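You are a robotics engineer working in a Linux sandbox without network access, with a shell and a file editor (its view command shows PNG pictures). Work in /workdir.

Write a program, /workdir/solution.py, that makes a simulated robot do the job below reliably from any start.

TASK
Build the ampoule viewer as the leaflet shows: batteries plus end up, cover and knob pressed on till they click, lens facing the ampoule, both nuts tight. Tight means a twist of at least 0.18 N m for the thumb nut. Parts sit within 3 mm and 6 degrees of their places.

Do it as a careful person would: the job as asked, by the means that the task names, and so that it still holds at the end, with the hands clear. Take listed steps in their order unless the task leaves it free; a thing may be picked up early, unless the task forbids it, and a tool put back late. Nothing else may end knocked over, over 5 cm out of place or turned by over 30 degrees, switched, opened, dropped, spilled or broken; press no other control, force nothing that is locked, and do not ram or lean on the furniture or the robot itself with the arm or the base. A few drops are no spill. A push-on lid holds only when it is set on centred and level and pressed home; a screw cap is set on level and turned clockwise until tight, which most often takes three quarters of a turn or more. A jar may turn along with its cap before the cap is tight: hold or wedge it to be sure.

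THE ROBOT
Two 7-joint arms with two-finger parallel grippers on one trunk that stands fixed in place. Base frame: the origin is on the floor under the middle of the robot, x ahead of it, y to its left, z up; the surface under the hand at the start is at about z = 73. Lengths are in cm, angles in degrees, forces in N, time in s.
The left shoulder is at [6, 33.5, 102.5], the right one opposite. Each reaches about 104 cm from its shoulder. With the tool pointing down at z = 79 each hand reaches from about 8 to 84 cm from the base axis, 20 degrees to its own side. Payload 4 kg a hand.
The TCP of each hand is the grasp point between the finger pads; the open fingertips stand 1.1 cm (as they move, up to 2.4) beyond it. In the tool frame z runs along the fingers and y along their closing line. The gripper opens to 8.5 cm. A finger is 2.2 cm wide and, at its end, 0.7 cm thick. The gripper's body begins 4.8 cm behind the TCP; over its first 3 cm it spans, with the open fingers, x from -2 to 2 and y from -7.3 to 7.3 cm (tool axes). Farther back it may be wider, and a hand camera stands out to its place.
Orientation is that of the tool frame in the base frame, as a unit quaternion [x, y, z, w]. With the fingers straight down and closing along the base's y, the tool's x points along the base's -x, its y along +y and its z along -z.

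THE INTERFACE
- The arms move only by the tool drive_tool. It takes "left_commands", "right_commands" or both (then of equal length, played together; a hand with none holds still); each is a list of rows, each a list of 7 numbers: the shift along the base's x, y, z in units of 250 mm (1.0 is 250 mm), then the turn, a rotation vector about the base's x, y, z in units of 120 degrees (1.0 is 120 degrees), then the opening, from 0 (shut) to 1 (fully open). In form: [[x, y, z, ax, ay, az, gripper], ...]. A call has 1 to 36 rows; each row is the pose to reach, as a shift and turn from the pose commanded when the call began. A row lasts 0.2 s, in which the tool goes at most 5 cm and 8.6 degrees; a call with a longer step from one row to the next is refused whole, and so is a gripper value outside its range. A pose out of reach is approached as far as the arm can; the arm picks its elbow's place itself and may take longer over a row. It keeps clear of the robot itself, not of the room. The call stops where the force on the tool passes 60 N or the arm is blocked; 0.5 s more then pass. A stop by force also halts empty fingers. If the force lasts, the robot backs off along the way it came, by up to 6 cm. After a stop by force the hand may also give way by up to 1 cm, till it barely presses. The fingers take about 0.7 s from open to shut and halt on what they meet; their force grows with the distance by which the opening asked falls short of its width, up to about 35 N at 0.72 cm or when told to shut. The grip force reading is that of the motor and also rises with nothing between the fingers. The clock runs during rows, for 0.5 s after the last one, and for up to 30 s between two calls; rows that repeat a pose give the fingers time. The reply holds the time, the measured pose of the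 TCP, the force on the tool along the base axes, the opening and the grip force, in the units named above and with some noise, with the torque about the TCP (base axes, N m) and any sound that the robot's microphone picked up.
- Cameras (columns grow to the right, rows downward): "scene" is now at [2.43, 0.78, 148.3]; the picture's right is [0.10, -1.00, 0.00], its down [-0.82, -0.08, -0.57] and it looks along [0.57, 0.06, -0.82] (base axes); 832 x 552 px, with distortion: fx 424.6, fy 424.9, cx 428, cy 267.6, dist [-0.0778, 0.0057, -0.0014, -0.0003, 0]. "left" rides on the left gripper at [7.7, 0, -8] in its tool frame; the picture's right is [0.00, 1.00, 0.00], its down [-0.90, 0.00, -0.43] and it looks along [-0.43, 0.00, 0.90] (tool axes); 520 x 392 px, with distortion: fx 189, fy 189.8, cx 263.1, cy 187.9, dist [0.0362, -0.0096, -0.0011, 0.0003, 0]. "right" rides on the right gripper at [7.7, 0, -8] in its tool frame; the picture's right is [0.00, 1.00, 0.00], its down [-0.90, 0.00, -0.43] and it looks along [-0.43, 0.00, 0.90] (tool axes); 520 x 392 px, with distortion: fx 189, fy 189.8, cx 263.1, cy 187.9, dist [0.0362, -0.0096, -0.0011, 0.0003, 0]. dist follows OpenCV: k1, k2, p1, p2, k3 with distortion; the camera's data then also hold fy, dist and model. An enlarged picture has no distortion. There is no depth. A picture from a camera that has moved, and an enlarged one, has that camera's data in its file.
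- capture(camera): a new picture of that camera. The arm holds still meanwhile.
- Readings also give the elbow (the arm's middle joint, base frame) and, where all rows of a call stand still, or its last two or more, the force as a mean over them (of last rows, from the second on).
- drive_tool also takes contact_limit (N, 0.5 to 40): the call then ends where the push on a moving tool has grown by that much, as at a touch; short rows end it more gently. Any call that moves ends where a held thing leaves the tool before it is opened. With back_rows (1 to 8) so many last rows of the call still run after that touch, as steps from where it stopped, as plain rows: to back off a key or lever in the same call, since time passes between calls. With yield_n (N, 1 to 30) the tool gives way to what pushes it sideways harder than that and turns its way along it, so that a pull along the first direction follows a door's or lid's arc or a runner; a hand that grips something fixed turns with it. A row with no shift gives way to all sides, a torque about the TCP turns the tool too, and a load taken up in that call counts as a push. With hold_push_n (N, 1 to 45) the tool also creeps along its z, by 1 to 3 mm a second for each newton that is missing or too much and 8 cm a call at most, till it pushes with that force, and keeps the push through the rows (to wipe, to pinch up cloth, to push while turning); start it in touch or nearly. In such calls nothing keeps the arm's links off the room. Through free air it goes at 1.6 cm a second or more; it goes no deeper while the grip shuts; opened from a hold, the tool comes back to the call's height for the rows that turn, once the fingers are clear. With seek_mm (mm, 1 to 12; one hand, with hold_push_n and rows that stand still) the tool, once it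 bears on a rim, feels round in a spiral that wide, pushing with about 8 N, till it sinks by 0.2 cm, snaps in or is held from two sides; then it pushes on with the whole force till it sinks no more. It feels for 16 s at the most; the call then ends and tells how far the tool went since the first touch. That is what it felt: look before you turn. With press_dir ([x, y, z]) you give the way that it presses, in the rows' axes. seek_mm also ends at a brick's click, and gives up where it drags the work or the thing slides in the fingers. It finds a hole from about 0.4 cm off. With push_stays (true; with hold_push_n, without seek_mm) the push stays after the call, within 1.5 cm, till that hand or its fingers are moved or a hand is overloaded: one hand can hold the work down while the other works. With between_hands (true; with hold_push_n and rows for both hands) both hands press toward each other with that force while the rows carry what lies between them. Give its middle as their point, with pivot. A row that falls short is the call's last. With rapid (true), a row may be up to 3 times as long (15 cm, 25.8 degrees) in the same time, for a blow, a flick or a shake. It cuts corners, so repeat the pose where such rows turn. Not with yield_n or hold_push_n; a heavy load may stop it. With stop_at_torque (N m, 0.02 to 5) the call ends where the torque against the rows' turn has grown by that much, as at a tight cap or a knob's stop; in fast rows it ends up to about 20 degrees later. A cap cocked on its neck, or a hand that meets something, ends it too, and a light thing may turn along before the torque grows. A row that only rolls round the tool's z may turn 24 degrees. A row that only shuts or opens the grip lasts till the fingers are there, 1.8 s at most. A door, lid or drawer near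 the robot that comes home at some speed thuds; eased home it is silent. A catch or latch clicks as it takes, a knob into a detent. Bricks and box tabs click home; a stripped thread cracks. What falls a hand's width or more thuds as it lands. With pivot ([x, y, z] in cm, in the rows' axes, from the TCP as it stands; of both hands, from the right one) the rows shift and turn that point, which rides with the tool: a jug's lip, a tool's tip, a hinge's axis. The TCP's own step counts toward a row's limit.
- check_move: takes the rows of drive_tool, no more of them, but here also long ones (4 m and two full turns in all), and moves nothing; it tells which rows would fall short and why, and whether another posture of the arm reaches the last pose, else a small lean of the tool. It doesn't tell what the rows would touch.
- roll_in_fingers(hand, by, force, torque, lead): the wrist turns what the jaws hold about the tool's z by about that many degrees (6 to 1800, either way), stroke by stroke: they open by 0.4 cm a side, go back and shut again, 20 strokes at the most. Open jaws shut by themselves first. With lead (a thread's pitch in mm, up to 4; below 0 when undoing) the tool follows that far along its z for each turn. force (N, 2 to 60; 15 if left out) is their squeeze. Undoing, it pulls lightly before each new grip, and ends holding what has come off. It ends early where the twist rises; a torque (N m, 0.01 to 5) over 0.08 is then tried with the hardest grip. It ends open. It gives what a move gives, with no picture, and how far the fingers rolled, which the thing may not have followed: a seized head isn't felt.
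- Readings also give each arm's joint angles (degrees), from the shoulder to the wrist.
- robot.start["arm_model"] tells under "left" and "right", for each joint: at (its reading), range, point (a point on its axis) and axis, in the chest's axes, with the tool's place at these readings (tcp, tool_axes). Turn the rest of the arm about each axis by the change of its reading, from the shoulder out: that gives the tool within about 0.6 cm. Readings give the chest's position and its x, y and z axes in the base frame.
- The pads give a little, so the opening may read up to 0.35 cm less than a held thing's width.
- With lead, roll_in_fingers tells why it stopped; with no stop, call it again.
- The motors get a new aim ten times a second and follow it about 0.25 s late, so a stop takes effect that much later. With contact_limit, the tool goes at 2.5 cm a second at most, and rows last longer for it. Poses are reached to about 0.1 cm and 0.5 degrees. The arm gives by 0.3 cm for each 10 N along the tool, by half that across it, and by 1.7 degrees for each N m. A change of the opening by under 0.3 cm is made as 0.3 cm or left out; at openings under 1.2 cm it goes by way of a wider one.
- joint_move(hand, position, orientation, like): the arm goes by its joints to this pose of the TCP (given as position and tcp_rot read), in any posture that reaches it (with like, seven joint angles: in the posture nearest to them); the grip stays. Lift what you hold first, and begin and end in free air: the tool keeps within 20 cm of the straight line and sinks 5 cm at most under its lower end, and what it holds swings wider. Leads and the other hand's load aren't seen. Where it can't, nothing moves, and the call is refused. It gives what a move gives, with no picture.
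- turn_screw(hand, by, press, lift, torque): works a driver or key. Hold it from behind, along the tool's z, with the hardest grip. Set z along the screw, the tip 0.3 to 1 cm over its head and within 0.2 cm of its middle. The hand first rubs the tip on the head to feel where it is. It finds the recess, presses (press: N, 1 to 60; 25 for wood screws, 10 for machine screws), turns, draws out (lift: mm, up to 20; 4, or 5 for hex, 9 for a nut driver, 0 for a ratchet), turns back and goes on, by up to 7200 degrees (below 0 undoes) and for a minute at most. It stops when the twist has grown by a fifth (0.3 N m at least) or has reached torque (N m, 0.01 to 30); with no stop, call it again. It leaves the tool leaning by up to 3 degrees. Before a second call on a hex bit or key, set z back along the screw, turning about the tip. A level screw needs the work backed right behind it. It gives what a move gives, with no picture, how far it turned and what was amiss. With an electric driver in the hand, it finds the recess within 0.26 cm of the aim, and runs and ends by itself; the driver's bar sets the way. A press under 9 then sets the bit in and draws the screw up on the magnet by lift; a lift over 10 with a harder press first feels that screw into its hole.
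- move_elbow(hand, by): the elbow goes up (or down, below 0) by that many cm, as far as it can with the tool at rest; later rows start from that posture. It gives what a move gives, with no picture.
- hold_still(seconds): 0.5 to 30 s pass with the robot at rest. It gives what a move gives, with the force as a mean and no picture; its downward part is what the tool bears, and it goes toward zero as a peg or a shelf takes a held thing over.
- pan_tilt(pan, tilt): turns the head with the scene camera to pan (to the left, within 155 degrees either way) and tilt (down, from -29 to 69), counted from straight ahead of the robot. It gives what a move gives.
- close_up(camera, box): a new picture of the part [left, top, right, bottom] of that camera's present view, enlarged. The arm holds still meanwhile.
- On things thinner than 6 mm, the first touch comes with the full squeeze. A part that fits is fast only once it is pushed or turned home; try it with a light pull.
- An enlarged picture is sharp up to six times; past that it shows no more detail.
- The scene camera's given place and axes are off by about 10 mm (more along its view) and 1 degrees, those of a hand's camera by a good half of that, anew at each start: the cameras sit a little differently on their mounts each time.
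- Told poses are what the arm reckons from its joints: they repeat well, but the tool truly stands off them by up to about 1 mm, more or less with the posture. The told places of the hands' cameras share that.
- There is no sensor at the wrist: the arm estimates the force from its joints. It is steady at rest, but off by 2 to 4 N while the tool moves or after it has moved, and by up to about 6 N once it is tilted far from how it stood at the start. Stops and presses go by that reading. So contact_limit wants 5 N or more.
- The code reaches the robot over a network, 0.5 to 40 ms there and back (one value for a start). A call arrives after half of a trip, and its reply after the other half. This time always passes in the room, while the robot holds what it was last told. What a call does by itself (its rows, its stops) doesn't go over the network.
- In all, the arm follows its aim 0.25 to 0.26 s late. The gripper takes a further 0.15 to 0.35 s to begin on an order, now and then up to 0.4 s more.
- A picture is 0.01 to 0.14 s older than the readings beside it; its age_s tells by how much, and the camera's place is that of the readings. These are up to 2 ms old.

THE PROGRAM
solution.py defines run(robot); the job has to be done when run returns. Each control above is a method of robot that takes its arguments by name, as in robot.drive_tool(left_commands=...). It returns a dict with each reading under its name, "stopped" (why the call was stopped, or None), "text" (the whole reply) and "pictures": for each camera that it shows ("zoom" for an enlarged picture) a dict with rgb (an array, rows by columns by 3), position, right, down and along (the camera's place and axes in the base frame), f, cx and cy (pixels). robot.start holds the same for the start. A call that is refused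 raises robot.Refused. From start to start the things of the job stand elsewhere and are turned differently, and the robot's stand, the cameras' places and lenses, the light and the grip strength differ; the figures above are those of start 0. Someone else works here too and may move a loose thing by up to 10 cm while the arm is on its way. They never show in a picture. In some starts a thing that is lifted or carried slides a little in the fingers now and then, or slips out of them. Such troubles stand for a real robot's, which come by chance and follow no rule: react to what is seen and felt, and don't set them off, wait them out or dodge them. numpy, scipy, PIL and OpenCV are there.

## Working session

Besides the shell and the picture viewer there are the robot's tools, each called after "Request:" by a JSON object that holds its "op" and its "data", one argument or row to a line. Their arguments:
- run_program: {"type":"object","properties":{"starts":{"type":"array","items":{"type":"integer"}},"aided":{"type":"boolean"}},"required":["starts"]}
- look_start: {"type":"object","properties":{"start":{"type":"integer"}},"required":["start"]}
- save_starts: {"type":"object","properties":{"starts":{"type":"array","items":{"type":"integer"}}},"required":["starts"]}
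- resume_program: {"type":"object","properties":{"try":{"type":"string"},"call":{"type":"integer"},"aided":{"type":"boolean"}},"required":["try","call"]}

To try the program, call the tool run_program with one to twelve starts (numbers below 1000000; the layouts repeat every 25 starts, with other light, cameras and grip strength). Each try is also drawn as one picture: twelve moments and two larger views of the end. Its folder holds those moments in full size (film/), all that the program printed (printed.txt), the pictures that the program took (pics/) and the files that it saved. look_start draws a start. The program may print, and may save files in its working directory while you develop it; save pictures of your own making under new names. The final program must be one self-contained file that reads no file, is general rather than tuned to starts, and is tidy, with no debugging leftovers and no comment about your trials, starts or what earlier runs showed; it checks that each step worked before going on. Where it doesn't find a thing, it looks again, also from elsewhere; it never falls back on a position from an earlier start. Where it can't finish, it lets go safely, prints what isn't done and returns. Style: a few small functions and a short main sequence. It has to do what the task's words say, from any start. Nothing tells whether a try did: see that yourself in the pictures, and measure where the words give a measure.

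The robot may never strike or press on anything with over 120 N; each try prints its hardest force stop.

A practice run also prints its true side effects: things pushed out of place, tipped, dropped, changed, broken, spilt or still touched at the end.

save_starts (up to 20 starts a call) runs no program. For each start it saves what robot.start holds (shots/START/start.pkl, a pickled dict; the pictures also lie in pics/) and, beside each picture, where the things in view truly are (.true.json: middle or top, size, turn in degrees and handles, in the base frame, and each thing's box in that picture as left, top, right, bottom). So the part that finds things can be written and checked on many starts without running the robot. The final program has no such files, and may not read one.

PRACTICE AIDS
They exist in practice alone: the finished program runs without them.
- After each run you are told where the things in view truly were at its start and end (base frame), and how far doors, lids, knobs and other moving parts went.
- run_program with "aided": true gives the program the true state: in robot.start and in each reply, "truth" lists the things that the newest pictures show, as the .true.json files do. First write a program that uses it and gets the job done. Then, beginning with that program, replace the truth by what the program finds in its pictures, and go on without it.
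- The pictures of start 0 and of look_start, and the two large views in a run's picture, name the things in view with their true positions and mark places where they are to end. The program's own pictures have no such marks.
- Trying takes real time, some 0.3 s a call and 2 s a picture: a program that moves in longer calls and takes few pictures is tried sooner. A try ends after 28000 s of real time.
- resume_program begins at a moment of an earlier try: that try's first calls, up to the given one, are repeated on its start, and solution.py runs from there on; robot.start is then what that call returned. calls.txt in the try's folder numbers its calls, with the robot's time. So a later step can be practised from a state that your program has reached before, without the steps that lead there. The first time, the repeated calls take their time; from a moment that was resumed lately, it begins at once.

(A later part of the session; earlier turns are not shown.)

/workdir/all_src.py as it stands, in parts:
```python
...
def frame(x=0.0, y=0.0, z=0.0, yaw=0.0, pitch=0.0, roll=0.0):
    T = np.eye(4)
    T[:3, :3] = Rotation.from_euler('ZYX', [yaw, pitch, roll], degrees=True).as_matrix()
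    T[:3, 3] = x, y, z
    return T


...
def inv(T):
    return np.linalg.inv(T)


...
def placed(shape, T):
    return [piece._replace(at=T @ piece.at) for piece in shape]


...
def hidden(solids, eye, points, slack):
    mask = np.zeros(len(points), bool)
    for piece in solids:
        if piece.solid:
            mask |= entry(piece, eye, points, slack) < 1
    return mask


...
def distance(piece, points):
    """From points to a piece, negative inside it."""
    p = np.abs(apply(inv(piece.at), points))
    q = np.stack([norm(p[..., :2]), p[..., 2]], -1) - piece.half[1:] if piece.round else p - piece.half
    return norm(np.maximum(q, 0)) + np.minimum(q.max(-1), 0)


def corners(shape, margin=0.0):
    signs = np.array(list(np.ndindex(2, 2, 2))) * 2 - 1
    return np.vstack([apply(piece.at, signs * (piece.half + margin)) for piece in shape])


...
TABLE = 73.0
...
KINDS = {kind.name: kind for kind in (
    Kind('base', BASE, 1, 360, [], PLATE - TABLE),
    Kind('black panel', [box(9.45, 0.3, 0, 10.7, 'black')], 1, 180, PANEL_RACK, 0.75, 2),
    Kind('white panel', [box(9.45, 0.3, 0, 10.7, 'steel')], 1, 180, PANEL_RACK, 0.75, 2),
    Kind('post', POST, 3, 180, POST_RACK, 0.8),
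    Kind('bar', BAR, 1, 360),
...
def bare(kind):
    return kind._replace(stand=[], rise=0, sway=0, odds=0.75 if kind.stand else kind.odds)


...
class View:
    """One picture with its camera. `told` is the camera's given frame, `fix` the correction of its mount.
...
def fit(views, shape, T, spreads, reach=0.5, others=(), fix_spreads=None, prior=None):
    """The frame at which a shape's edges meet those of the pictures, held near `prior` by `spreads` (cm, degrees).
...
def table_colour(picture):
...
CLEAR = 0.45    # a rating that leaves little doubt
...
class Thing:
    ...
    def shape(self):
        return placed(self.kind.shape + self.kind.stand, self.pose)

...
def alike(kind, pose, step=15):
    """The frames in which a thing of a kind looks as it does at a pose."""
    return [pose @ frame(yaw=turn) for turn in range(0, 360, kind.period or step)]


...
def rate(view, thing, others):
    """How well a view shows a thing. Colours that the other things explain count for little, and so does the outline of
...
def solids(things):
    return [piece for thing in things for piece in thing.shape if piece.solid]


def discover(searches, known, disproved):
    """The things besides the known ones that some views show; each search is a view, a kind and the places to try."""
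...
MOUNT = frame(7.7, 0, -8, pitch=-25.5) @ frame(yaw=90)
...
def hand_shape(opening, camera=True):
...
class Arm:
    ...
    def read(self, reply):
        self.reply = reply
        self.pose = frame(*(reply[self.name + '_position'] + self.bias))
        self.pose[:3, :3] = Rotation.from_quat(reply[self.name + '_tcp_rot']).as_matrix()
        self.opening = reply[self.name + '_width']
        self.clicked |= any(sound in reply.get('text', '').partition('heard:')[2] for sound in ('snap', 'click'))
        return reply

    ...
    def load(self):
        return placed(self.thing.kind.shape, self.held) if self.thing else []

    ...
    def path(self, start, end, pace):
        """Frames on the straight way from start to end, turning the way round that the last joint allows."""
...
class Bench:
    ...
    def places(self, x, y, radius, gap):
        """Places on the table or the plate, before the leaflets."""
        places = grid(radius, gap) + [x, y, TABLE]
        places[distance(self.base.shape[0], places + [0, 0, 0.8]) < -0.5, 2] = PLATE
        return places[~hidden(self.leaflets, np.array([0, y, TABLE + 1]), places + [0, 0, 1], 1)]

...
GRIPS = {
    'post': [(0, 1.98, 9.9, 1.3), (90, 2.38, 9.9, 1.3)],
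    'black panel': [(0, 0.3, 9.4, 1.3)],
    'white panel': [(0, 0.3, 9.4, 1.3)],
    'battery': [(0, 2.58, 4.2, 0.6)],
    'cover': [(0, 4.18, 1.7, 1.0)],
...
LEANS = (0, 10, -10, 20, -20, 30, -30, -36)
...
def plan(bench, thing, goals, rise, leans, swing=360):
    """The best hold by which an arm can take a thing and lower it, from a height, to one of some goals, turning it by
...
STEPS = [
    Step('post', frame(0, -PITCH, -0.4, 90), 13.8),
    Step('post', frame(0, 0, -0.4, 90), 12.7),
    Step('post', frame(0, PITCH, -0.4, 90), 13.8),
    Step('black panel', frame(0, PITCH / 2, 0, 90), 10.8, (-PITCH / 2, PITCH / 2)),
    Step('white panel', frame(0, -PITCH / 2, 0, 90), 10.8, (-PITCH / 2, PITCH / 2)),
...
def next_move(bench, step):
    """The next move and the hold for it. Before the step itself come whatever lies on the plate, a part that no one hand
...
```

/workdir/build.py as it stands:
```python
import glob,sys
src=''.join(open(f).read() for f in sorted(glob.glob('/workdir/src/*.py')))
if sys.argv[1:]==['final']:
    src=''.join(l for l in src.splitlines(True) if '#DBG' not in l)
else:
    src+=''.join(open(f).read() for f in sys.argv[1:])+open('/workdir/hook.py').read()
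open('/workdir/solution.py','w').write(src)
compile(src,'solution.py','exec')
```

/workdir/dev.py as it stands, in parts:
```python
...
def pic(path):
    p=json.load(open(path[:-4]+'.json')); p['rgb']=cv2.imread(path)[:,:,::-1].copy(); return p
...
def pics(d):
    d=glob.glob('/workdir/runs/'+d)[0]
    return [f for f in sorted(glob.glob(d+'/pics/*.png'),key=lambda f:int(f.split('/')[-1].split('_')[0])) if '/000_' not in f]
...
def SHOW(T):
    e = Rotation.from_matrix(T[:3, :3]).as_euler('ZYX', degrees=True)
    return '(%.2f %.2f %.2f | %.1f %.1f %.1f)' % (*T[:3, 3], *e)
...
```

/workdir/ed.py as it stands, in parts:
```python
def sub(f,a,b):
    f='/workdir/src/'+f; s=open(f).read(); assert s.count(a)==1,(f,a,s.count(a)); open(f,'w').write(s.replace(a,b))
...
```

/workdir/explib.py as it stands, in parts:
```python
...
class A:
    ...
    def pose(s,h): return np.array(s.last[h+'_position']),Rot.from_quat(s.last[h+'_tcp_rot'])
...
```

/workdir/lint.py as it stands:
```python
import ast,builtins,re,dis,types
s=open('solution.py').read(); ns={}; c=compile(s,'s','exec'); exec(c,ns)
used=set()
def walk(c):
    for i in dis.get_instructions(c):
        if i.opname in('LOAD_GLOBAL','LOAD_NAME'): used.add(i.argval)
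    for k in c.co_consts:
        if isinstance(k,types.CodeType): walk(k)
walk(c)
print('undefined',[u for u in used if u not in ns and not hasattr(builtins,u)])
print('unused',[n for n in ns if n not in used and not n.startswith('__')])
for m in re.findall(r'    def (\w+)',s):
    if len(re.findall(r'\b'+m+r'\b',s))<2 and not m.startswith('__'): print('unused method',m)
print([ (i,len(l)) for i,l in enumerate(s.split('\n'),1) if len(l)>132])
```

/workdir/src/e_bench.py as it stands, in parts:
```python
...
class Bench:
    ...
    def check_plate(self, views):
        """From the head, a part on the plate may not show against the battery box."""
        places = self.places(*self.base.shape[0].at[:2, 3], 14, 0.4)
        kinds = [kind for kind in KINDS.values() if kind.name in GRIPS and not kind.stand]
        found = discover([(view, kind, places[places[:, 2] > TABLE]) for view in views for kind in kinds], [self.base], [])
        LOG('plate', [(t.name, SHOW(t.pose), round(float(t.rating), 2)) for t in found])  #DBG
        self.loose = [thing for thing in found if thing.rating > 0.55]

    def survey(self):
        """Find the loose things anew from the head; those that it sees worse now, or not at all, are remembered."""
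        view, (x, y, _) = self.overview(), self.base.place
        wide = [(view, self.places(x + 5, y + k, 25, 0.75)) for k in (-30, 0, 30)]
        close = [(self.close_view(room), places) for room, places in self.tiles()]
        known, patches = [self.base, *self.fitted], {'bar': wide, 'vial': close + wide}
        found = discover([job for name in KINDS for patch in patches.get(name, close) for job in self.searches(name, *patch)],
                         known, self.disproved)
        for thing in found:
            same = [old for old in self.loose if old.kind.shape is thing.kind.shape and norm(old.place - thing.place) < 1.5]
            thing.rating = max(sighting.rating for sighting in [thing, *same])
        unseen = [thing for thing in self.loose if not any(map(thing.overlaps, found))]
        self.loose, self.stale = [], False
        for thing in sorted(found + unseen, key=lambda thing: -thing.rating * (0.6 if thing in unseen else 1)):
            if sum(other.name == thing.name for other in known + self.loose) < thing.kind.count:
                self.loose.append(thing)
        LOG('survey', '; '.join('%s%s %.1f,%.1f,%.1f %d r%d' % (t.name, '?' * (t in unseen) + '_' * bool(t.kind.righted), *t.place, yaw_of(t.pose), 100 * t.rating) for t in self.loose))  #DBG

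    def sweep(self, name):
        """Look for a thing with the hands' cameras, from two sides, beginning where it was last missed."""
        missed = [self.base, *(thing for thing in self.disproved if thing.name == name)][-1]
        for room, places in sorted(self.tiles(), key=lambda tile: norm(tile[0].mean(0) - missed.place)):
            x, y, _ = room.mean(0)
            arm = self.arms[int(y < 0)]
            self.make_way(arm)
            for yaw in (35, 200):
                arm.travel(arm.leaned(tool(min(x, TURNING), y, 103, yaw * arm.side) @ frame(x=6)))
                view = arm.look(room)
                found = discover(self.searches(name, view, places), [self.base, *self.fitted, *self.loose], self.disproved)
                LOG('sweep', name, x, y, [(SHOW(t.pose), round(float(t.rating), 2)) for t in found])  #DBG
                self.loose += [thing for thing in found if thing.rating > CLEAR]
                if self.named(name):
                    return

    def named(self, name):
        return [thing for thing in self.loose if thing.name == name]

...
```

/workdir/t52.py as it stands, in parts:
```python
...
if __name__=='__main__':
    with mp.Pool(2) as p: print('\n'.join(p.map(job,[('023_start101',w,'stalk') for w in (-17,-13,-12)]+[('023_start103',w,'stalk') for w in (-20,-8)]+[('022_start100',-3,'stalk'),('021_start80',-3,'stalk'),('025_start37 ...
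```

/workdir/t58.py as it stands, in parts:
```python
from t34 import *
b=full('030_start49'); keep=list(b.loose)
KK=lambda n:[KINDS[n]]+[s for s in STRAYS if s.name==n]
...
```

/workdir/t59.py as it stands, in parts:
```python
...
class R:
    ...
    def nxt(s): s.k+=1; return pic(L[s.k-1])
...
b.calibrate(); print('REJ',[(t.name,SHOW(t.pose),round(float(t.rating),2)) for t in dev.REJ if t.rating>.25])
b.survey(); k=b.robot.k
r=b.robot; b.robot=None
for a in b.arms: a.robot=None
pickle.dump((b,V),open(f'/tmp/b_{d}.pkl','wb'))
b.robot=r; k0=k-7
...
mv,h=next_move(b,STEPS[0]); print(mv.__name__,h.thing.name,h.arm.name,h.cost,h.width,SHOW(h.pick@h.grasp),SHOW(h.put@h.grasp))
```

Request:
{"op": "run_program", "data": {
  "starts": [137,146,113,114]
}}

```text
start 137: the program ran to its end; ended at 1637 s after 527 calls; force stops 0; side effects: none; picture: runs/037_start137/film.png
truly, at the start (base frame, cm): grooved post middle [32.8, 18.9, 79.4], turned -55.0 degrees; grooved post middle [35.9, 14.3, 79.4], turned -55.0 degrees; grooved post middle [39.1, 9.7, 79.4], turned -55.0 degrees; black panel middle [69.0, -0.5, 79.1], turned -85.0 degrees; white panel middle [70.1, -13.6, 79.1], turned -85.0 degrees; lamp bar middle [68.2, 27.9, 73.8], turned -108.0 degrees; battery middle [75.3, 8.7, 75.5], turned 132.0 degrees; battery middle [52.8, 15.6, 75.5], turned -56.0 degrees; spinner cup middle [53.6, -40.3, 74.4], turned 51.0 degrees; lens stalk middle [77.1, -7.8, 75.0], turned -54.0 degrees; magnifying lens middle [53.2, 2.2, 77.9], turned -72.0 degrees; test ampoule middle [45.4, -36.2, 77.1], turned -74.0 degrees; thumb nut middle [70.7, -30.8, 73.7], turned 105.0 degrees; thumb nut middle [40.4, -5.6, 73.7], turned -4.0 degrees; battery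 cover middle [66.6, -42.0, 74.4], turned -125.0 degrees; dimmer knob middle [56.1, -22.3, 73.9], turned 161.0 degrees
truly, at the end (base frame, cm): grooved post middle [58.8, -7.5, 79.8], turned -91.0 degrees; grooved post middle [58.8, 3.5, 79.8], turned -90.0 degrees; grooved post middle [58.8, -18.5, 79.8], turned -89.0 degrees; black panel middle [58.8, -2.0, 79.9], turned -90.0 degrees; white panel middle [58.7, -12.9, 80.0], turned -90.0 degrees; lamp bar middle [58.1, -7.5, 86.2], turned -90.0 degrees; battery middle [49.9, -0.2, 77.3], turned -168.0 degrees; battery middle [49.7, 2.8, 77.3], turned -57.0 degrees; spinner cup middle [53.6, -7.5, 76.0], turned 127.0 degrees; lens stalk middle [49.0, -7.5, 76.6], turned 2.0 degrees; magnifying lens middle [49.0, -7.4, 80.7], turned 90.0 degrees; test ampoule middle [53.5, -7.5, 79.4], turned 15.0 degrees; thumb nut middle [58.8, 3.5, 87.7], turned 119.0 degrees; thumb nut middle [58.8, -18.5, 87.7], turned -81.0 degrees; battery cover middle [49.8, 1.4, 78.9], turned -90.0 degrees; dimmer knob middle [49.8, -17.0, 75.7], turned 145.0 degrees
Trouble: no hand can take the lens.
Trouble: no hand can take the lens.
Trouble: no hand can take the lens.
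Trouble: no hand can take the lens.
Trouble: no hand can take the lens.
The viewer is built.

start 146: the program ran to its end; ended at 1183 s after 384 calls; force stops 0; side effects: none; picture: runs/037_start146/film.png
truly, at the start (base frame, cm): grooved post middle [43.0, 39.1, 79.4], turned -82.0 degrees; grooved post middle [43.8, 33.6, 79.4], turned -82.0 degrees; grooved post middle [44.6, 28.0, 79.4], turned -82.0 degrees; black panel middle [68.6, 15.8, 79.1], turned -91.0 degrees; white panel middle [68.4, 2.6, 79.1], turned -91.0 degrees; lamp bar middle [68.2, 38.7, 73.8], turned -84.0 degrees; battery middle [55.9, 37.5, 75.5], turned 104.0 degrees; battery middle [59.9, 43.8, 75.5], turned -178.0 degrees; spinner cup middle [57.1, -28.9, 74.4], turned -72.0 degrees; lens stalk middle [40.4, -0.2, 75.0], turned 127.0 degrees; magnifying lens middle [54.1, 2.2, 77.9], turned -154.0 degrees; test ampoule middle [45.4, -23.2, 77.1], turned -87.0 degrees; thumb nut middle [32.4, -27.9, 73.7], turned -51.0 degrees; thumb nut middle [53.1, -9.4, 73.7], turned -51.0 degrees; battery cover middle [60.2, -21.3, 74.4], turned -72.0 degrees; dimmer knob middle [74.2, -11.5, 73.9], turned -53.0 degrees
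truly, at the end (base frame, cm): grooved post middle [58.8, 7.6, 79.8], turned -90.0 degrees; grooved post middle [58.8, -3.5, 79.8], turned -91.0 degrees; grooved post middle [58.8, 18.5, 79.8], turned -89.0 degrees; black panel middle [58.8, 13.0, 80.0], turned -90.0 degrees; white panel middle [58.9, 2.1, 80.0], turned -90.0 degrees; lamp bar middle [58.1, 7.4, 86.2], turned -90.0 degrees; battery middle [49.8, 17.8, 77.3], turned 60.0 degrees; battery middle [49.7, 14.8, 77.3], turned 167.0 degrees; spinner cup middle [53.6, 7.5, 76.0], turned -13.0 degrees; lens stalk middle [49.0, 7.5, 76.6], turned 127.0 degrees; magnifying lens middle [49.0, 7.5, 80.7], turned -90.0 degrees; test ampoule middle [53.5, 7.5, 79.4], turned -57.0 degrees; thumb nut middle [58.8, 18.5, 87.7], turned -24.0 degrees; thumb nut middle [58.8, -3.5, 87.7], turned -85.0 degrees; battery cover middle [49.8, 16.3, 78.8], turned 90.0 degrees; dimmer knob middle [49.8, -2.0, 75.7], turned -69.0 degrees
Trouble: the fingers did not get round the cover.
The viewer is built.

start 113: the program ran to its end; ended at 1025 s after 478 calls; force stops 0; side effects: none; picture: runs/037_start113/film.png
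truly, at the start (base frame, cm): grooved post middle [50.2, 23.9, 79.4], turned -88.0 degrees; grooved post middle [50.4, 18.3, 79.4], turned -88.0 degrees; grooved post middle [50.6, 12.7, 79.4], turned -88.0 degrees; black panel middle [69.6, -3.8, 79.1], turned -90.0 degrees; white panel middle [69.6, -17.0, 79.1], turned -90.0 degrees; lamp bar middle [68.6, 18.3, 73.8], turned -84.0 degrees; battery middle [58.0, 25.1, 75.5], turned 35.0 degrees; battery middle [42.1, -4.0, 75.5], turned 55.0 degrees; spinner cup middle [41.1, -19.8, 74.4], turned -50.0 degrees; lens stalk middle [62.9, -18.3, 75.0], turned -64.0 degrees; magnifying lens middle [44.3, -43.3, 76.3], turned -39.0 degrees; test ampoule middle [55.0, -39.4, 77.1], turned -74.0 degrees; thumb nut middle [52.2, -45.8, 73.7], turned 143.0 degrees; thumb nut middle [75.4, -10.5, 73.7], turned -91.0 degrees; battery cover middle [78.3, -43.4, 74.4], turned 35.0 degrees; dimmer knob middle [29.7, -37.0, 73.9], turned 45.0 degrees
truly, at the end (base frame, cm): grooved post middle [58.8, 3.5, 79.8], turned -90.0 degrees; grooved post middle [58.8, -18.5, 79.8], turned -90.0 degrees; grooved post middle [58.8, -7.4, 79.8], turned -90.0 degrees; black panel middle [58.9, -1.9, 79.9], turned -90.0 degrees; white panel middle [58.9, -12.9, 80.0], turned -90.0 degrees; lamp bar middle [68.6, 18.3, 73.8], turned -84.0 degrees; battery middle [49.7, -0.1, 77.3], turned 35.0 degrees; battery middle [49.8, 2.8, 77.3], turned 54.0 degrees; spinner cup middle [41.1, -19.8, 74.4], turned -50.0 degrees; lens stalk middle [62.9, -18.3, 75.0], turned -64.0 degrees; magnifying lens middle [44.3, -43.3, 76.3], turned -39.0 degrees; test ampoule middle [55.0, -39.4, 77.1], turned -74.0 degrees; thumb nut middle [52.2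, -45.8, 73.7], turned 143.0 degrees; thumb nut middle [75.4, -10.5, 73.7], turned -91.0 degrees; battery cover middle [49.8, 1.3, 78.8], turned 90.0 degrees; dimmer knob middle [49.8, -17.0, 75.7], turned 11.0 degrees
Trouble: the stalk is not where it was seen.
Trouble: no hand can take the stalk.
Trouble: the stalk is not where it was seen.
Trouble: the fingers did not get round the stalk.
Trouble: the fingers did not get round the stalk.
Trouble: no hand can take the stalk.
Trouble: no hand can take the stalk.
Trouble: no hand can take the stalk.
Trouble: no hand can take the stalk.
Trouble: no hand can take the stalk.
Trouble: no hand can take the stalk.
Trouble: no hand can take the stalk.
Not done: the stalk is not fitted; the cup is not fitted; the ampoule is not fitted; the lens is not fitted; the bar is not fitted; the nut is not fitted; the nut is not fitted.

start 114: the program ran to its end; ended at 1224 s after 398 calls; force stops 0; side effects: none; picture: runs/037_start114/film.png
truly, at the start (base frame, cm): grooved post middle [44.5, 26.4, 79.4], turned -111.0 degrees; grooved post middle [42.5, 21.2, 79.4], turned -111.0 degrees; grooved post middle [40.5, 16.0, 79.4], turned -111.0 degrees; black panel middle [71.6, 20.2, 79.1], turned -84.0 degrees; white panel middle [73.0, 7.0, 79.1], turned -84.0 degrees; lamp bar middle [75.5, 44.9, 73.8], turned 90.0 degrees; battery middle [81.6, 8.2, 75.5], turned 133.0 degrees; battery middle [60.4, 43.9, 75.5], turned -139.0 degrees; spinner cup middle [46.6, 2.5, 74.4], turned 73.0 degrees; lens stalk middle [46.7, -7.1, 75.0], turned -106.0 degrees; magnifying lens middle [60.6, -21.3, 76.3], turned 39.0 degrees; test ampoule middle [52.6, -25.0, 77.1], turned -88.0 degrees; thumb nut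 middle [80.5, -18.2, 73.7], turned -46.0 degrees; thumb nut middle [60.1, -9.1, 73.7], turned -139.0 degrees; battery cover middle [71.0, -16.9, 74.4], turned 170.0 degrees; dimmer knob middle [63.2, -18.2, 73.9], turned 65.0 degrees
truly, at the end (base frame, cm): grooved post middle [63.8, 18.6, 79.8], turned -90.0 degrees; grooved post middle [63.8, 7.5, 79.8], turned -90.0 degrees; grooved post middle [63.8, -3.5, 79.8], turned -90.0 degrees; black panel middle [63.7, 13.0, 79.9], turned -90.0 degrees; white panel middle [63.8, 2.1, 80.0], turned -90.0 degrees; lamp bar middle [63.1, 7.5, 86.2], turned -90.0 degrees; battery middle [54.8, 14.8, 77.3], turned -152.0 degrees; battery middle [54.8, 17.8, 77.3], turned 176.0 degrees; spinner cup middle [58.6, 7.5, 76.0], turned 148.0 degrees; lens stalk middle [54.0, 7.5, 76.6], turned -91.0 degrees; magnifying lens middle [54.0, 7.5, 80.7], turned 91.0 degrees; test ampoule middle [58.5, 7.5, 79.4], turned -58.0 degrees; thumb nut middle [63.8, 18.5, 87.7], turned 30.0 degrees; thumb nut middle [63.8, -3.5, 87.7], turned 23.0 degrees; battery cover middle [54.8, 16.3, 78.8], turned 90.0 degrees; dimmer knob middle [54.8, -2.0, 75.7], turned 132.0 degrees
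The viewer is built.
```

```bash
cd /workdir && export OMP_NUM_THREADS=1; cat > idx.py <<'E'
import glob,json,os,sys
fs=sorted(glob.glob(f'runs/{sys.argv[1]}/pics/*.png'),key=lambda f:int(os.path.basename(f).split('_')[0]))
out=[]
for f in fs:
    n=int(os.path.basename(f).split('_')[0])
    if int(sys.argv[2])<n<int(sys.argv[3]):
        j=json.load(open(f[:-4]+'.json')); p=j.get('position')
        out.append('%d%s'%(n,'S' if 'scene' in f else 's' if p[2]>140 else 'h(%.0f,%.0f,%.0f)'%tuple(p)))
print(' '.join(out))
E
python3 idx.py 037_start113 130 520; echo; python3 idx.py 037_start137 28 480; sed -i 's/^b.survey(); k=b.robot.k/b.survey(); k=b.robot.k; print("REJ2",[(t.name,SHOW(t.pose),round(float(t.rating),2)) for t in dev.REJ if t.rating>.15 and t.name in ("stalk","lens")])/' t59.py
(timeout 200 python3 t59.py 037_start113 2>&1 | grep -v "^fits\|^REJ \|^calib\|^base" | sed 's/vial [^;]*;//g' | cut -c1-900 > /tmp/a) & (timeout 200 python3 t59.py 037_start137 2>&1 | grep -v "^fits\|^REJ \|^calib\|^base" | sed 's/vial [^;]*;//g' | cut -c1-900 > /tmp/b); wait; cat /tmp/a /tmp/b
```

```text
132h(66,-9,98) 136h(69,-9,92) 140h(54,-5,107) 141h(54,-5,107) 142h(54,-5,107) 152h(59,-5,98) 154S 155s 156s 157s 158s 159s 160s 163h(38,3,93) 167h(38,2,87) 170h(46,9,97) 171h(46,9,97) 181h(46,9,93) 185h(58,17,93) 189h(58,17,87) 192h(50,-8,97) 193h(50,-8,97) 203h(50,-8,93) 205h(27,-42,91) 210h(27,-42,85) 213h(45,-20,93) 214h(45,-20,93) 226h(45,-20,91) 229h(83,-40,91) 233h(83,-40,85) 238h(50,7,97) 239h(50,7,97) 250h(50,7,94) 253h(71,13,90) 255S 256s 257s 258s 259s 260s 261s 262S 285S 286s 287s 288s 289s 290s 291s 292S 296h(53,-51,90) 298S 299s 300s 301s 302s 303s 304s 305S 309h(55,40,90) 312h(45,43,92) 316S 317s 318s 319s 320s 321s 322s 323S 327h(21,31,91) 333S 334s 335s 336s 337s 338s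 339s 340S 363S 364s 365s 366s 367s 368s 369s 371h(82,-28,95) 374S 397S 398s 399s 400s 401s 402s 403s 404S 405S 406s 407s 408s 409s 410s 411s 413h(82,-28,95) 415S 438S 439s 440s 441s 442s 443s 444s 446h(82,-28,95) 448S 471S 472s 473s 474s 475s 476s 477s 479h(82,-28,95) 481S 504S 505s 506s 507s 508s 509s 510s 511S

30S 31s 32s 33s 34s 35s 36s 39h(31,14,99) 44h(35,16,93) 48h(54,-11,110) 49h(54,-11,110) 60h(59,-11,98) 63h(25,23,99) 67h(28,25,93) 71h(54,-0,109) 72h(54,0,109) 83h(59,0,98) 86h(29,20,99) 90h(31,20,93) 94h(54,11,110) 95h(54,11,110) 105h(59,11,98) 107h(64,5,100) 112h(68,5,94) 115h(54,4,108) 116h(54,4,108) 117h(54,4,108) 128h(59,4,99) 130h(65,-6,98) 134h(69,-6,92) 138h(54,-5,107) 139h(54,-5,107) 140h(54,-5,107) 150h(59,-5,98) 152S 153s 154s 155s 156s 157s 158s 161h(49,22,93) 165h(49,22,87) 168h(46,10,97) 169h(46,10,97) 179h(46,9,93) 183h(67,4,92) 187h(67,4,86) 190h(50,-10,95) 191h(50,-10,95) 201h(50,-10,92) 205h(56,-22,93) 209h(56,-22,87) 212h(50,-17,95) 213h(50,-17,95) 223h(50,-17,94) 225h(71,-36,90) 229h(71,-36,84) 234h(50,9,95) 235h(50,9,95) 241h(50,9,91) 244h(50,9,95) 245h(50,9,95) 250h(50,9,91) 254h(50,9,95) 255h(50,9,95) 260h(50,9,91) 263h(50,9,95) 264h(50,9,95) 275h(50,9,93) 277h(81,-4,93) 281h(81,-4,87) 284h(47,-2,94) 285h(47,-2,94) 294h(47,-2,94) 296h(56,-31,89) 300h(56,-31,83) 303h(45,-3,90) 304h(45,-3,90) 313h(45,-3,89) 315h(47,-29,92) 319h(47,-29,86) 322h(46,-6,95) 323h(46,-6,95) 333h(46,-6,93) 335S 336s 337s 338s 339s 340s 341s 342S 354S 366S 367s 368s 369s 370s 371s 372s 373S 385S 386s 387s 388s 389s 390s 391s 392S 393S 394s 395s 396s 397s 398s 399s 400S 401S 402s 403s 404s 405s 406s 407s 408S 409S 411h(73,-23,90) 415h(73,-23,84) 419h(29,-6,87) 428S 429S 430s 431s 432s 433s 434s 435s 436S 437s 438s 439s 440s 441s 442s 444h(58,-32,111) 447h(81,-44,112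) 449h(58,0,111) 451h(80,-13,112) 454h(28,-32,111) 456h(53,-44,111) 458h(28,0,111) 461h(53,-12,111) 463S 465h(59,3,95) 469h(59,3,89) 473h(23,-3,91)
scene fix (0.19 -0.66 0.90 | 0.8 -0.2 -0.2) 0.854045222034373
leaflet (22.36 0.00 0.00 | 0.0 0.0 0.0)
plate [('cover', '(56.14 3.64 74.60 | 0.0 0.0 -0.0)', 0.35), ('battery', '(58.20 -8.30 74.60 | -0.0 -0.0 -0.0)', 0.31), ('stalk', '(58.82 -17.65 74.60 | -0.0 0.0 0.0)', 0.45)]
survey knob 29.8,-37.2,73.0 0 r95; cover 78.5,-43.5,73.0 35 r94;  black panel 69.7,-3.9,73.7 90 r91;    cup 41.2,-19.9,73.0 0 r90;     bar 68.8,18.2,73.0 -84 r86; block 53.4,-33.7,73.0 105 r82; nut 52.4,-46.0,73.0 0 r82; nut 75.6,-10.7,73.0 0 r80; battery 58.1,25.1,73.0 0 r79; white panel 69.7,-17.1,73.7 90 r77; post 50.5,18.2,73.8 99 r75; stalk 63.1,-18.4,73.0 0 r74; post 50.3,23.8,73.8 90 r74; post 50.7,12.6,73.8 95 r71; battery 42.3,-4.1,73.0 0 r69; ampoule 55.2,-39.6,73.4 0 r69; lens 44.5,-43.5,73.0 131 r58
REJ2 [('lens', '(71.54 -8.33 73.00 | 174.3 -0.0 -0.0)', 0.24), ('lens', '(79.88 -10.04 73.00 | 121.1 0.0 0.0)', 0.2), ('lens', '(79.75 7.91 73.00 | 1.6 -0.0 -0.0)', 0.15), ('stalk', '(76.70 1.68 73.00 | 0.0 -0.0 0.0)', 0.44), ('stalk', '(85.99 -29.14 73.00 | -0.0 0.0 -0.0)', 0.4), ('stalk', '(78.86 8.56 73.00 | -0.0 -0.0 0.0)', 0.37), ('stalk', '(50.37 38.55 73.00 | 0.0 -0.0 -0.0)', 0.35), ('stalk', '(79.39 10.27 73.00 | -0.0 -0.0 0.0)', 0.35), ('stalk', '(45.09 -16.70 73.00 | 0.0 0.0 0.0)', 0.34), ('stalk', '(45.15 -19.55 73.00 | -0.0 -0.0 -0.0)', 0.34), ('stalk', '(77.98 5.48 73.00 | 0.0 -0.0 0.0)', 0.33), ('stalk', '(45.10 -15.24 73.00 | 0.0 0.0 -0.0)', 0.33), ('stalk', '(76.58 -25.50 73.00 | -0.0 0.0 -0.0)', 0.33), ('stalk', '(44.49 39.48 73.00 | 0.0 -0.0 0.0)', 0.32), ('stalk', '(79.44 -27.59 73.00 | -0.0 0.0 -0.0)', 0.32), ('stalk', '(76.56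 40.58 73.00 | 0.0 0.0 0.0)', 0.32), ('sta
fit_in post right 1.2608398204189775 1.98 (50.50 18.17 84.83 | 99.1 -0.0 180.0) (58.96 -18.58 85.24 | 90.0 0.1 180.0)
scene fix (-0.35 -0.23 0.84 | 0.5 0.2 1.2) 0.8220577386994857
leaflet (22.84 -2.00 0.00 | 0.0 0.0 0.0)
plate [('knob', '(55.56 -20.96 74.60 | -0.0 -0.0 -0.0)', 0.47), ('lens', '(53.10 2.13 74.60 | 108.1 -0.0 -0.0)', 0.53), ('cover', '(57.51 3.64 74.60 | -0.1 0.0 -0.0)', 0.37), ('stalk', '(58.86 -17.81 74.60 | -0.0 -0.0 0.0)', 0.39)]
survey cover 66.4,-42.0,73.0 54 r99; knob 55.9,-22.3,73.0 0 r97; nut 40.3,-5.6,73.0 0 r91; black panel 68.8,-0.6,73.7 95 r90; cup 53.4,-40.4,73.0 0 r87; nut 70.5,-30.8,73.0 0 r85;     bar 68.1,28.0,73.0 -107 r79;  post 32.7,18.9,73.8 123 r76; battery 52.7,15.6,73.0 0 r76; battery 75.2,8.7,73.0 0 r75;   white panel 69.9,-13.7,73.7 95 r70; post 39.0,9.6,73.8 124 r70; ampoule 45.3,-36.3,73.4 0 r68;  block 43.8,-31.3,73.0 -74 r64; stalk 76.9,-7.9,73.0 0 r57; post 35.7,14.0,73.8 109 r52
REJ2 [('lens', '(71.10 -4.92 73.00 | 174.6 0.0 -0.0)', 0.22), ('lens', '(69.80 -4.79 73.00 | 174.7 0.0 -0.0)', 0.22), ('lens', '(52.54 3.98 74.60 | 1.6 -0.0 0.0)', 0.27), ('lens', '(55.30 4.07 74.60 | 3.0 0.0 0.0)', 0.22), ('lens', '(46.22 39.44 73.00 | 166.1 0.0 0.0)', 0.21), ('lens', '(47.98 39.45 73.00 | 166.6 -0.0 0.0)', 0.2), ('lens', '(51.31 -54.22 73.00 | 72.3 -0.0 -0.0)', 0.18), ('lens', '(49.61 39.51 73.00 | 168.5 -0.0 0.0)', 0.17), ('stalk', '(47.19 -16.03 74.60 | -0.0 0.0 -0.0)', 0.47), ('stalk', '(76.54 -6.54 73.00 | 0.0 0.0 -0.0)', 0.41), ('stalk', '(80.34 -29.96 73.00 | 0.0 -0.0 0.0)', 0.4), ('stalk', '(80.21 6.09 73.00 | 0.0 -0.0 0.0)', 0.39), ('stalk', '(85.83 -31.53 73.00 | -0.0 0.0 -0.0)', 0.38), ('stalk', '(50.18 38.80 73.00 | 0.0 0.0 0.0)', 0.37), ('stalk', '(76.23 40.66 73.00 | 0.0 0.0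 -0.0)', 0.36), ('stalk', '(44.76 -19.24 73.00 | -0.0 0.0 0.0)', 0.35), ('stalk', '
fit_in post right 1.1868367351878506 1.98 (39.03 9.61 84.83 | 124.7 0.0 180.0) (58.68 -18.55 85.23 | 90.0 0.0 -180.0)
```

```bash
cd /workdir && export OMP_NUM_THREADS=1; cat > t60.py <<'E'
from dev import *
import dev,multiprocessing as mp
dev.LOG=lambda *a:None
def one(d):
    L=[f for f in pics(d) if not os.path.basename(f).startswith('000_')]
    if os.path.exists(f'/tmp/b_{d}.pkl'): b,views=pickle.load(open(f'/tmp/b_{d}.pkl','rb'))
    else:
        log=open(f'runs/{d}/log.txt').read(); import re
        fx,bs=[frame(*[float(x) for x in s.replace('|',' ').split()]) for s in re.findall(r'calib right \((.*?)\) \((.*?)\)',log)[-1]]
        tb=table_colour(pic(f'runs/{d}/pics/000_right.png'))
        views=[View(pic(f),fx,tb,near=True) for f in L[6:10]]
        for v in views: v.blockers=placed(hand_shape(8.5,False),v.told@inv(MOUNT))
        b=Bench.__new__(Bench); b.base=Thing(KINDS['base'],bs); b.leaflets=[]
    self=b; places = self.places(*self.base.shape[0].at[:2, 3], 14, 0.4)
    kinds = [kind for kind in KINDS.values() if kind.name in GRIPS and not kind.stand]
    found = discover([(view, kind, places[places[:, 2] > TABLE]) for view in views for kind in kinds], [self.base], [])
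    out=d
    for t in found:
        o=solids([b.base]); t.pose=fit(views,t.kind.shape,t.pose,[0.5,0.5,0,0,0,8*bool(t.kind.period)],0.4,o)
        r=[rate(v,t,o) for v in views]; out+='\n   %s %.2f %s %s mean %.2f'%(t.name,t.rating,SHOW(t.pose),np.round(r,2),np.mean(r))
    return out
with mp.Pool(2) as p:
    for r in p.imap(one,['037_start137','036_start112','035_start121','037_start113','030_start43','030_start44','030_start49','025_start37']): print(r,flush=True)
E
time timeout 150 python3 t60.py
```

```text
037_start137
   knob 0.47 (55.58 -21.04 74.60 | -0.0 0.0 -0.0) [0.08 0.5  0.12 0.  ] mean 0.17
   lens 0.53 (53.11 2.15 74.60 | 108.2 0.0 0.0) [0.   0.   0.29 0.54] mean 0.21
   cover 0.37 (57.46 3.63 74.60 | -0.0 0.0 0.0) [0.07 0.07 0.37 0.04] mean 0.14
   stalk 0.39 (58.82 -17.81 74.60 | 0.0 -0.0 0.0) [0.32 0.19 0.4  0.3 ] mean 0.30
036_start112
   lens 0.69 (53.19 2.26 74.60 | 108.1 0.0 0.0) [0.   0.19 0.26 0.71] mean 0.29
   knob 0.50 (55.77 -20.78 74.60 | 0.0 0.0 0.0) [0.07 0.51 0.15 0.04] mean 0.19
   stalk 0.41 (58.68 -17.45 74.60 | -0.0 0.0 -0.0) [0.14 0.31 0.15 0.35] mean 0.23
035_start121
   lens 0.88 (54.15 2.27 74.60 | 26.2 0.0 0.0) [0.88 0.79 0.79 0.66] mean 0.78
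   stalk 0.39 (58.65 -2.45 74.60 | -0.0 -0.0 -0.0) [0.13 0.24 0.23 0.38] mean 0.25
037_start113
   cover 0.35 (55.85 3.63 74.60 | 0.2 0.0 0.0) [0.04 0.04 0.22 0.06] mean 0.09
   battery 0.31 (58.18 -8.36 74.60 | 0.0 0.0 0.0) [0.26 0.08 0.23 0.18] mean 0.19
   stalk 0.45 (58.81 -17.68 74.60 | -0.0 0.0 -0.0) [0.13 0.28 0.21 0.43] mean 0.26
030_start43
   stalk 0.53 (69.30 14.12 74.60 | 0.0 -0.0 0.0) [0.05 0.28 0.2  0.04] mean 0.14
   lens 0.35 (69.49 -8.76 74.60 | 148.0 -0.0 -0.0) [0.34 0.1  0.09 0.11] mean 0.16
030_start44
   lens 0.48 (58.79 22.89 74.60 | 96.6 -0.0 -0.0) [0.14 0.12 0.12 0.33] mean 0.18
   stalk 0.45 (58.12 13.38 74.60 | -0.0 -0.0 -0.0) [0.08 0.23 0.39 0.06] mean 0.19
030_start49
   cover 0.38 (65.96 8.77 74.60 | 0.0 -0.0 -0.0) [0.04 0.03 0.38 0.02] mean 0.12
   stalk 0.38 (68.25 -1.65 74.60 | -0.0 -0.0 0.0) [0.21 0.18 0.26 0.03] mean 0.17
025_start37
   lens 0.65 (53.34 2.18 74.60 | 108.1 0.0 0.0) [0.22 0.17 0.32 0.62] mean 0.34
   knob 0.47 (55.86 -21.04 74.60 | -0.0 -0.0 0.0) [0.09 0.56 0.15 0.05] mean 0.21
   stalk 0.41 (58.80 -17.65 74.60 | -0.0 0.0 -0.0) [0.18 0.29 0.21 0.4 ] mean 0.27
real	0m49.773s
user	1m34.070s
sys	0m2.663s
```

```bash
cd /workdir && export OMP_NUM_THREADS=1; python3 - <<'E'
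from ed import *
sub('e_bench.py','''        places = self.places(*self.base.shape[0].at[:2, 3], 14, 0.4)
''','''        places = self.places(*self.base.shape[0].at[:2, 3], 14, 0.4)
        off_rods = np.min([distance(piece, places + [0, 0, 8]) for piece in self.base.shape], 0) > 2
        places = places[off_rods & (places[:, 2] > TABLE)]
''')
sub('e_bench.py',"(view, kind, places[places[:, 2] > TABLE]) for view in views","(view, kind, places) for view in views")
sub('e_bench.py',"if thing.rating > 0.55]","if thing.rating > CLEAR]")
sub('e_bench.py','''        self.loose, self.stale = [], False
        for thing in sorted(found + unseen, key=lambda thing: -thing.rating * (0.6 if thing in unseen else 1)):
''','''        missed = [thing for thing in unseen if not hidden(solids(known), view.eye, corners(thing.shape) + [0, 0, 0.5], 0.2).any()]
        self.loose, self.stale = [], False
        for thing in sorted(found + unseen, key=lambda thing: -thing.rating * (0.6 if thing in missed else 1)):
''')
E
python3 build.py; cat > t61.py <<'E'
exec(open('t59.py').read().split('r=b.robot; b.robot=None')[0])
r=b.robot; n=int(sys.argv[2])
if n:
    for s in STEPS[:5]:
        t=b.named(s.name)[0]; b.loose.remove(t); b.racks+=t.stand; b.fitted.append(Thing(bare(KINDS[s.name]),b.base.pose@s.seat))
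    r.k=[os.path.basename(f) for f in L].index(f'{n}_scene.png'); b.survey(); print([(t.name,SHOW(t.pose),t.rating) for t in b.named('stalk')])
    h=plan(b,b.named('stalk')[0],alike(KINDS['stalk'],b.base.pose@STEPS[9].seat),4.15,LEANS); print(h and (h.cost,h.arm.name,SHOW(h.pick@h.grasp)))
else:
    k0=k-7
    def ov(): r.k=k0; return View(r.nxt(),b.fix,b.table)
    b.overview=ov
    mv,h=next_move(b,STEPS[0]); print(mv.__name__,h.thing.name,h.arm.name,h.cost,h.width,SHOW(h.pick@h.grasp),SHOW(h.put@h.grasp))
E
F='^fits\|^REJ\|^calib\|^base\|^scene\|^leaf'
sed -i 's/if os.path.exists(f.\/tmp\/b_{d}.pkl.):/if os.path.exists(f"\/tmp\/b_{d}.pkl"):/; s/^    self=b; places.*/    dev.LOG=lambda *a:R.append(a); R=[]; b.check_plate(views); return d+str(R)/' t60.py; sed -i "s/\['037_start137'.*\])/['030_start43','030_start44','030_start49','036_start112','035_start121','030_start47'])/" t60.py
(timeout 200 python3 t61.py 037_start113 154 2>&1 | grep -v "$F" | sed 's/vial [^;]*;//g' | cut -c1-700 > /tmp/a) & (timeout 200 python3 t61.py 037_start137 0 2>&1 | grep -v "$F" | sed 's/vial [^;]*;//g' | cut -c1-700 > /tmp/b; timeout 100 python3 t60.py >> /tmp/b 2>&1); wait; cat /tmp/a /tmp/b
```

```text
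plate [('cover', '(56.14 3.64 74.60 | 0.0 0.0 -0.0)', 0.35), ('stalk', '(61.49 -17.84 74.60 | -0.0 0.0 0.0)', 0.36)]
survey knob 29.8,-37.2,73.0 0 r95; cover 78.5,-43.5,73.0 35 r94;  black panel 69.7,-3.9,73.7 90 r91;    cup 41.2,-19.9,73.0 0 r90;     bar 68.8,18.2,73.0 -84 r86; block 53.4,-33.7,73.0 105 r82; nut 52.4,-46.0,73.0 0 r82; nut 75.6,-10.7,73.0 0 r80; battery 58.1,25.1,73.0 0 r79; white panel 69.7,-17.1,73.7 90 r77; post 50.5,18.2,73.8 99 r75; stalk 63.1,-18.4,73.0 0 r74; post 50.3,23.8,73.8 90 r74; post 50.7,12.6,73.8 95 r71; battery 42.3,-4.1,73.0 0 r69; ampoule 55.2,-39.6,73.4 0 r69; lens 44.5,-43.5,73.0 131 r58
survey knob 29.8,-37.1,73.0 0 r95;  cover 78.5,-43.5,73.0 35 r94;    cup 41.2,-19.9,73.0 0 r90;     bar 68.8,18.2,73.0 -84 r86; nut 52.4,-46.0,73.0 0 r82; nut 75.6,-10.6,73.0 0 r82; block 53.4,-33.7,73.0 105 r82; battery 58.1,25.0,73.0 0 r79; stalk? 63.1,-18.4,73.0 0 r74; battery 42.3,-4.1,73.0 0 r71; ampoule 55.2,-39.6,73.4 0 r69; lens 44.5,-43.5,73.0 133 r60
[('stalk', '(63.07 -18.39 73.00 | -0.0 0.0 0.0)', np.float64(0.7464562832763053))]
(np.float64(3.2889936986412693), 'right', '(63.73 -18.39 77.83 | 0.0 20.0 -180.0)')
plate [('knob', '(55.56 -20.96 74.60 | -0.0 -0.0 -0.0)', 0.47), ('lens', '(53.10 2.13 74.60 | 108.1 -0.0 -0.0)', 0.53), ('stalk', '(50.56 -14.07 74.60 | 0.0 0.0 -0.0)', 0.36)]
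survey cover 66.4,-42.0,73.0 54 r99; knob 55.9,-22.3,73.0 0 r97; nut 40.3,-5.6,73.0 0 r91; black panel 68.8,-0.6,73.7 95 r90; cup 53.4,-40.4,73.0 0 r87; nut 70.5,-30.8,73.0 0 r85;     bar 68.1,28.0,73.0 -107 r79;  post 32.7,18.9,73.8 123 r76; battery 52.7,15.6,73.0 0 r76; battery 75.2,8.7,73.0 0 r75;   white panel 69.9,-13.7,73.7 95 r70; post 39.0,9.6,73.8 124 r70; ampoule 45.3,-36.3,73.4 0 r68;  block 43.8,-31.3,73.0 -74 r64; stalk 76.9,-7.9,73.0 0 r57; lens? 53.1,2.1,74.6 108 r52; post 35.7,14.0,73.8 109 r52
set_aside lens left 4.432328827487067 1.0 (52.78 3.12 82.01 | -71.9 -30.0 -180.0) (32.69 -11.51 80.41 | -90.0 -30.0 -180.0)
030_start43[('plate', [('stalk', '(59.50 -4.80 74.60 | 0.0 0.0 0.0)', 0.43)])]
030_start44[('plate', [('stalk', '(61.37 22.50 74.60 | -0.0 0.0 -0.0)', 0.5)])]
030_start49[('plate', [('cover', '(65.97 8.78 74.60 | 0.2 0.0 0.0)', 0.38), ('stalk', '(68.93 -0.15 74.60 | -0.0 0.0 0.0)', 0.36)])]
036_start112[('plate', [('lens', '(53.36 1.76 74.60 | 108.3 0.0 -0.0)', 0.69), ('knob', '(55.70 -20.67 74.60 | -0.0 -0.0 -0.0)', 0.5), ('stalk', '(53.65 -20.22 74.60 | -0.0 -0.0 -0.0)', 0.32)])]
035_start121[('plate', [('lens', '(54.16 2.28 74.60 | 26.3 0.0 -0.0)', 0.88), ('stalk', '(61.30 -4.67 74.60 | 0.0 0.0 0.0)', 0.32)])]
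030_start47[('plate', [('cover', '(55.88 13.82 74.60 | 0.0 0.0 0.0)', 0.38), ('stalk', '(58.89 4.89 74.60 | -0.0 0.0 0.0)', 0.38)])]
```

```bash
cd /workdir && python3 build.py final && python3 lint.py && diff final_037.py solution.py; cp solution.py final_038.py
```

```text
undefined []
unused ['run']
[]
932a933,934
>         off_rods = np.min([distance(piece, places + [0, 0, 8]) for piece in self.base.shape], 0) > 2
>         places = places[off_rods & (places[:, 2] > TABLE)]
934,935c936,937
<         found = discover([(view, kind, places[places[:, 2] > TABLE]) for view in views for kind in kinds], [self.base], [])
<         self.loose = [thing for thing in found if thing.rating > 0.55]
---
>         found = discover([(view, kind, places) for view in views for kind in kinds], [self.base], [])
>         self.loose = [thing for thing in found if thing.rating > CLEAR]
948a951
>         missed = [thing for thing in unseen if not hidden(solids(known), view.eye, corners(thing.shape) + [0, 0, 0.5], 0.2).any()]
950c953
<         for thing in sorted(found + unseen, key=lambda thing: -thing.rating * (0.6 if thing in unseen else 1)):
---
>         for thing in sorted(found + unseen, key=lambda thing: -thing.rating * (0.6 if thing in missed else 1)):
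```

Request:
{"op": "run_program", "data": {
  "starts": [138,162]
}}

```text
start 138: the program ran to its end; ended at 1395 s after 481 calls; force stops 0; side effects: none; picture: runs/038_start138/film.png
truly, at the start (base frame, cm): grooved post middle [50.2, 23.9, 79.4], turned -88.0 degrees; grooved post middle [50.4, 18.3, 79.4], turned -88.0 degrees; grooved post middle [50.6, 12.7, 79.4], turned -88.0 degrees; black panel middle [69.6, -3.8, 79.1], turned -90.0 degrees; white panel middle [69.6, -17.0, 79.1], turned -90.0 degrees; lamp bar middle [68.6, 18.3, 73.8], turned -84.0 degrees; battery middle [58.0, 25.1, 75.5], turned 35.0 degrees; battery middle [42.1, -4.0, 75.5], turned 55.0 degrees; spinner cup middle [41.1, -19.8, 74.4], turned -50.0 degrees; lens stalk middle [62.9, -18.3, 75.0], turned -64.0 degrees; magnifying lens middle [44.3, -43.3, 76.3], turned -39.0 degrees; test ampoule middle [55.0, -39.4, 77.1], turned -74.0 degrees; thumb nut middle [52.2, -45.8, 73.7], turned 143.0 degrees; thumb nut middle [75.4, -10.5, 73.7], turned -91.0 degrees; battery cover middle [78.3, -43.4, 74.4], turned 35.0 degrees; dimmer knob middle [29.7, -37.0, 73.9], turned 45.0 degrees
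truly, at the end (base frame, cm): grooved post middle [58.8, 3.6, 79.8], turned -90.0 degrees; grooved post middle [58.8, -18.5, 79.8], turned -90.0 degrees; grooved post middle [58.8, -7.5, 79.8], turned -90.0 degrees; black panel middle [73.7, -3.5, 74.9], turned 22.0 degrees; white panel middle [70.0, -17.1, 79.1], turned -90.0 degrees; lamp bar middle [68.6, 18.3, 73.8], turned -84.0 degrees; battery middle [58.0, 25.1, 75.5], turned 35.0 degrees; battery middle [42.1, -4.0, 75.5], turned 55.0 degrees; spinner cup middle [41.1, -19.8, 74.4], turned -50.0 degrees; lens stalk middle [62.9, -18.3, 75.0], turned -64.0 degrees; magnifying lens middle [44.3, -43.3, 76.3], turned -39.0 degrees; test ampoule middle [55.0, -39.4, 77.1], turned -74.0 degrees; thumb nut middle [52.2, -45.8, 73.7], turned 143.0 degrees; thumb nut middle [75.4, -10.5, 73.7], turned -91.0 degrees; battery cover middle [78.3, -43.4, 74.4], turned 35.0 degrees; dimmer knob middle [29.7, -37.0, 73.9], turned 45.0 degrees
Trouble: the right arm was held up on its way.
Trouble: the black panel is not where it was seen.
Trouble: the black panel is not where it was seen.
Trouble: no black panel is to be seen.
Trouble: the black panel is not where it was seen.
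Trouble: no black panel is to be seen.
Trouble: the black panel is not where it was seen.
Trouble: no black panel is to be seen.
Trouble: the black panel is not where it was seen.
Trouble: no black panel is to be seen.
Trouble: the black panel is not where it was seen.
Trouble: no black panel is to be seen.
Not done: the black panel is not fitted; the white panel is not fitted; the battery is not fitted; the battery is not fitted; the knob is not fitted; the cover is not fitted; the stalk is not fitted; the cup is not fitted; the ampoule is not fitted; the lens is not fitted; the bar is not fitted; the nut is not fitted; the nut is not fitted.

start 162: the program ran to its end; ended at 1143 s after 374 calls; force stops 0; side effects: none; picture: runs/038_start162/film.png
truly, at the start (base frame, cm): grooved post middle [32.8, 18.9, 79.4], turned -55.0 degrees; grooved post middle [35.9, 14.3, 79.4], turned -55.0 degrees; grooved post middle [39.1, 9.7, 79.4], turned -55.0 degrees; black panel middle [69.0, -0.5, 79.1], turned -85.0 degrees; white panel middle [70.1, -13.6, 79.1], turned -85.0 degrees; lamp bar middle [68.2, 27.9, 73.8], turned -108.0 degrees; battery middle [75.3, 8.7, 75.5], turned 132.0 degrees; battery middle [52.8, 15.6, 75.5], turned -56.0 degrees; spinner cup middle [53.6, -40.3, 74.4], turned 51.0 degrees; lens stalk middle [77.1, -7.8, 75.0], turned -54.0 degrees; magnifying lens middle [53.2, 2.2, 77.9], turned -72.0 degrees; test ampoule middle [45.4, -36.2, 77.1], turned -74.0 degrees; thumb nut middle [70.7, -30.8, 73.7], turned 105.0 degrees; thumb nut middle [40.4, -5.6, 73.7], turned -4.0 degrees; battery cover middle [66.6, -42.0, 74.4], turned -125.0 degrees; dimmer knob middle [56.1, -22.3, 73.9], turned 161.0 degrees
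truly, at the end (base frame, cm): grooved post middle [58.8, 3.6, 79.8], turned -90.0 degrees; grooved post middle [58.8, -7.4, 79.8], turned -89.0 degrees; grooved post middle [58.8, -18.5, 79.8], turned -90.0 degrees; black panel middle [58.8, -1.9, 79.9], turned -90.0 degrees; white panel middle [58.9, -13.0, 79.9], turned -90.0 degrees; lamp bar middle [58.2, -7.5, 86.2], turned -90.0 degrees; battery middle [49.8, -0.2, 77.3], turned -169.0 degrees; battery middle [49.9, 2.8, 77.3], turned -55.0 degrees; spinner cup middle [53.6, -7.5, 76.0], turned 126.0 degrees; magnifying lens middle [49.1, -7.4, 80.7], turned -90.0 degrees; test ampoule middle [53.6, -7.4, 79.4], turned -39.0 degrees; thumb nut middle [58.8, -18.5, 87.7], turned 85.0 degrees; thumb nut middle [58.8, 3.5, 87.7], turned -6.0 degrees; battery cover middle [49.8, 1.3, 78.8], turned -90.0 degrees; dimmer knob middle [49.8, -17.0, 75.7], turned 145.0 degrees; white order box inner wall middle [36.1, 63.0, 73.1], turned to 0.0 degrees (shut 90.0, open 0.0)
truly, parts that move: white order box inner wall turns from 90 (shut) to 0 (open) degrees: 0 at the start, 0 to 0 on the way, 0 at the end
The viewer is built.
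```

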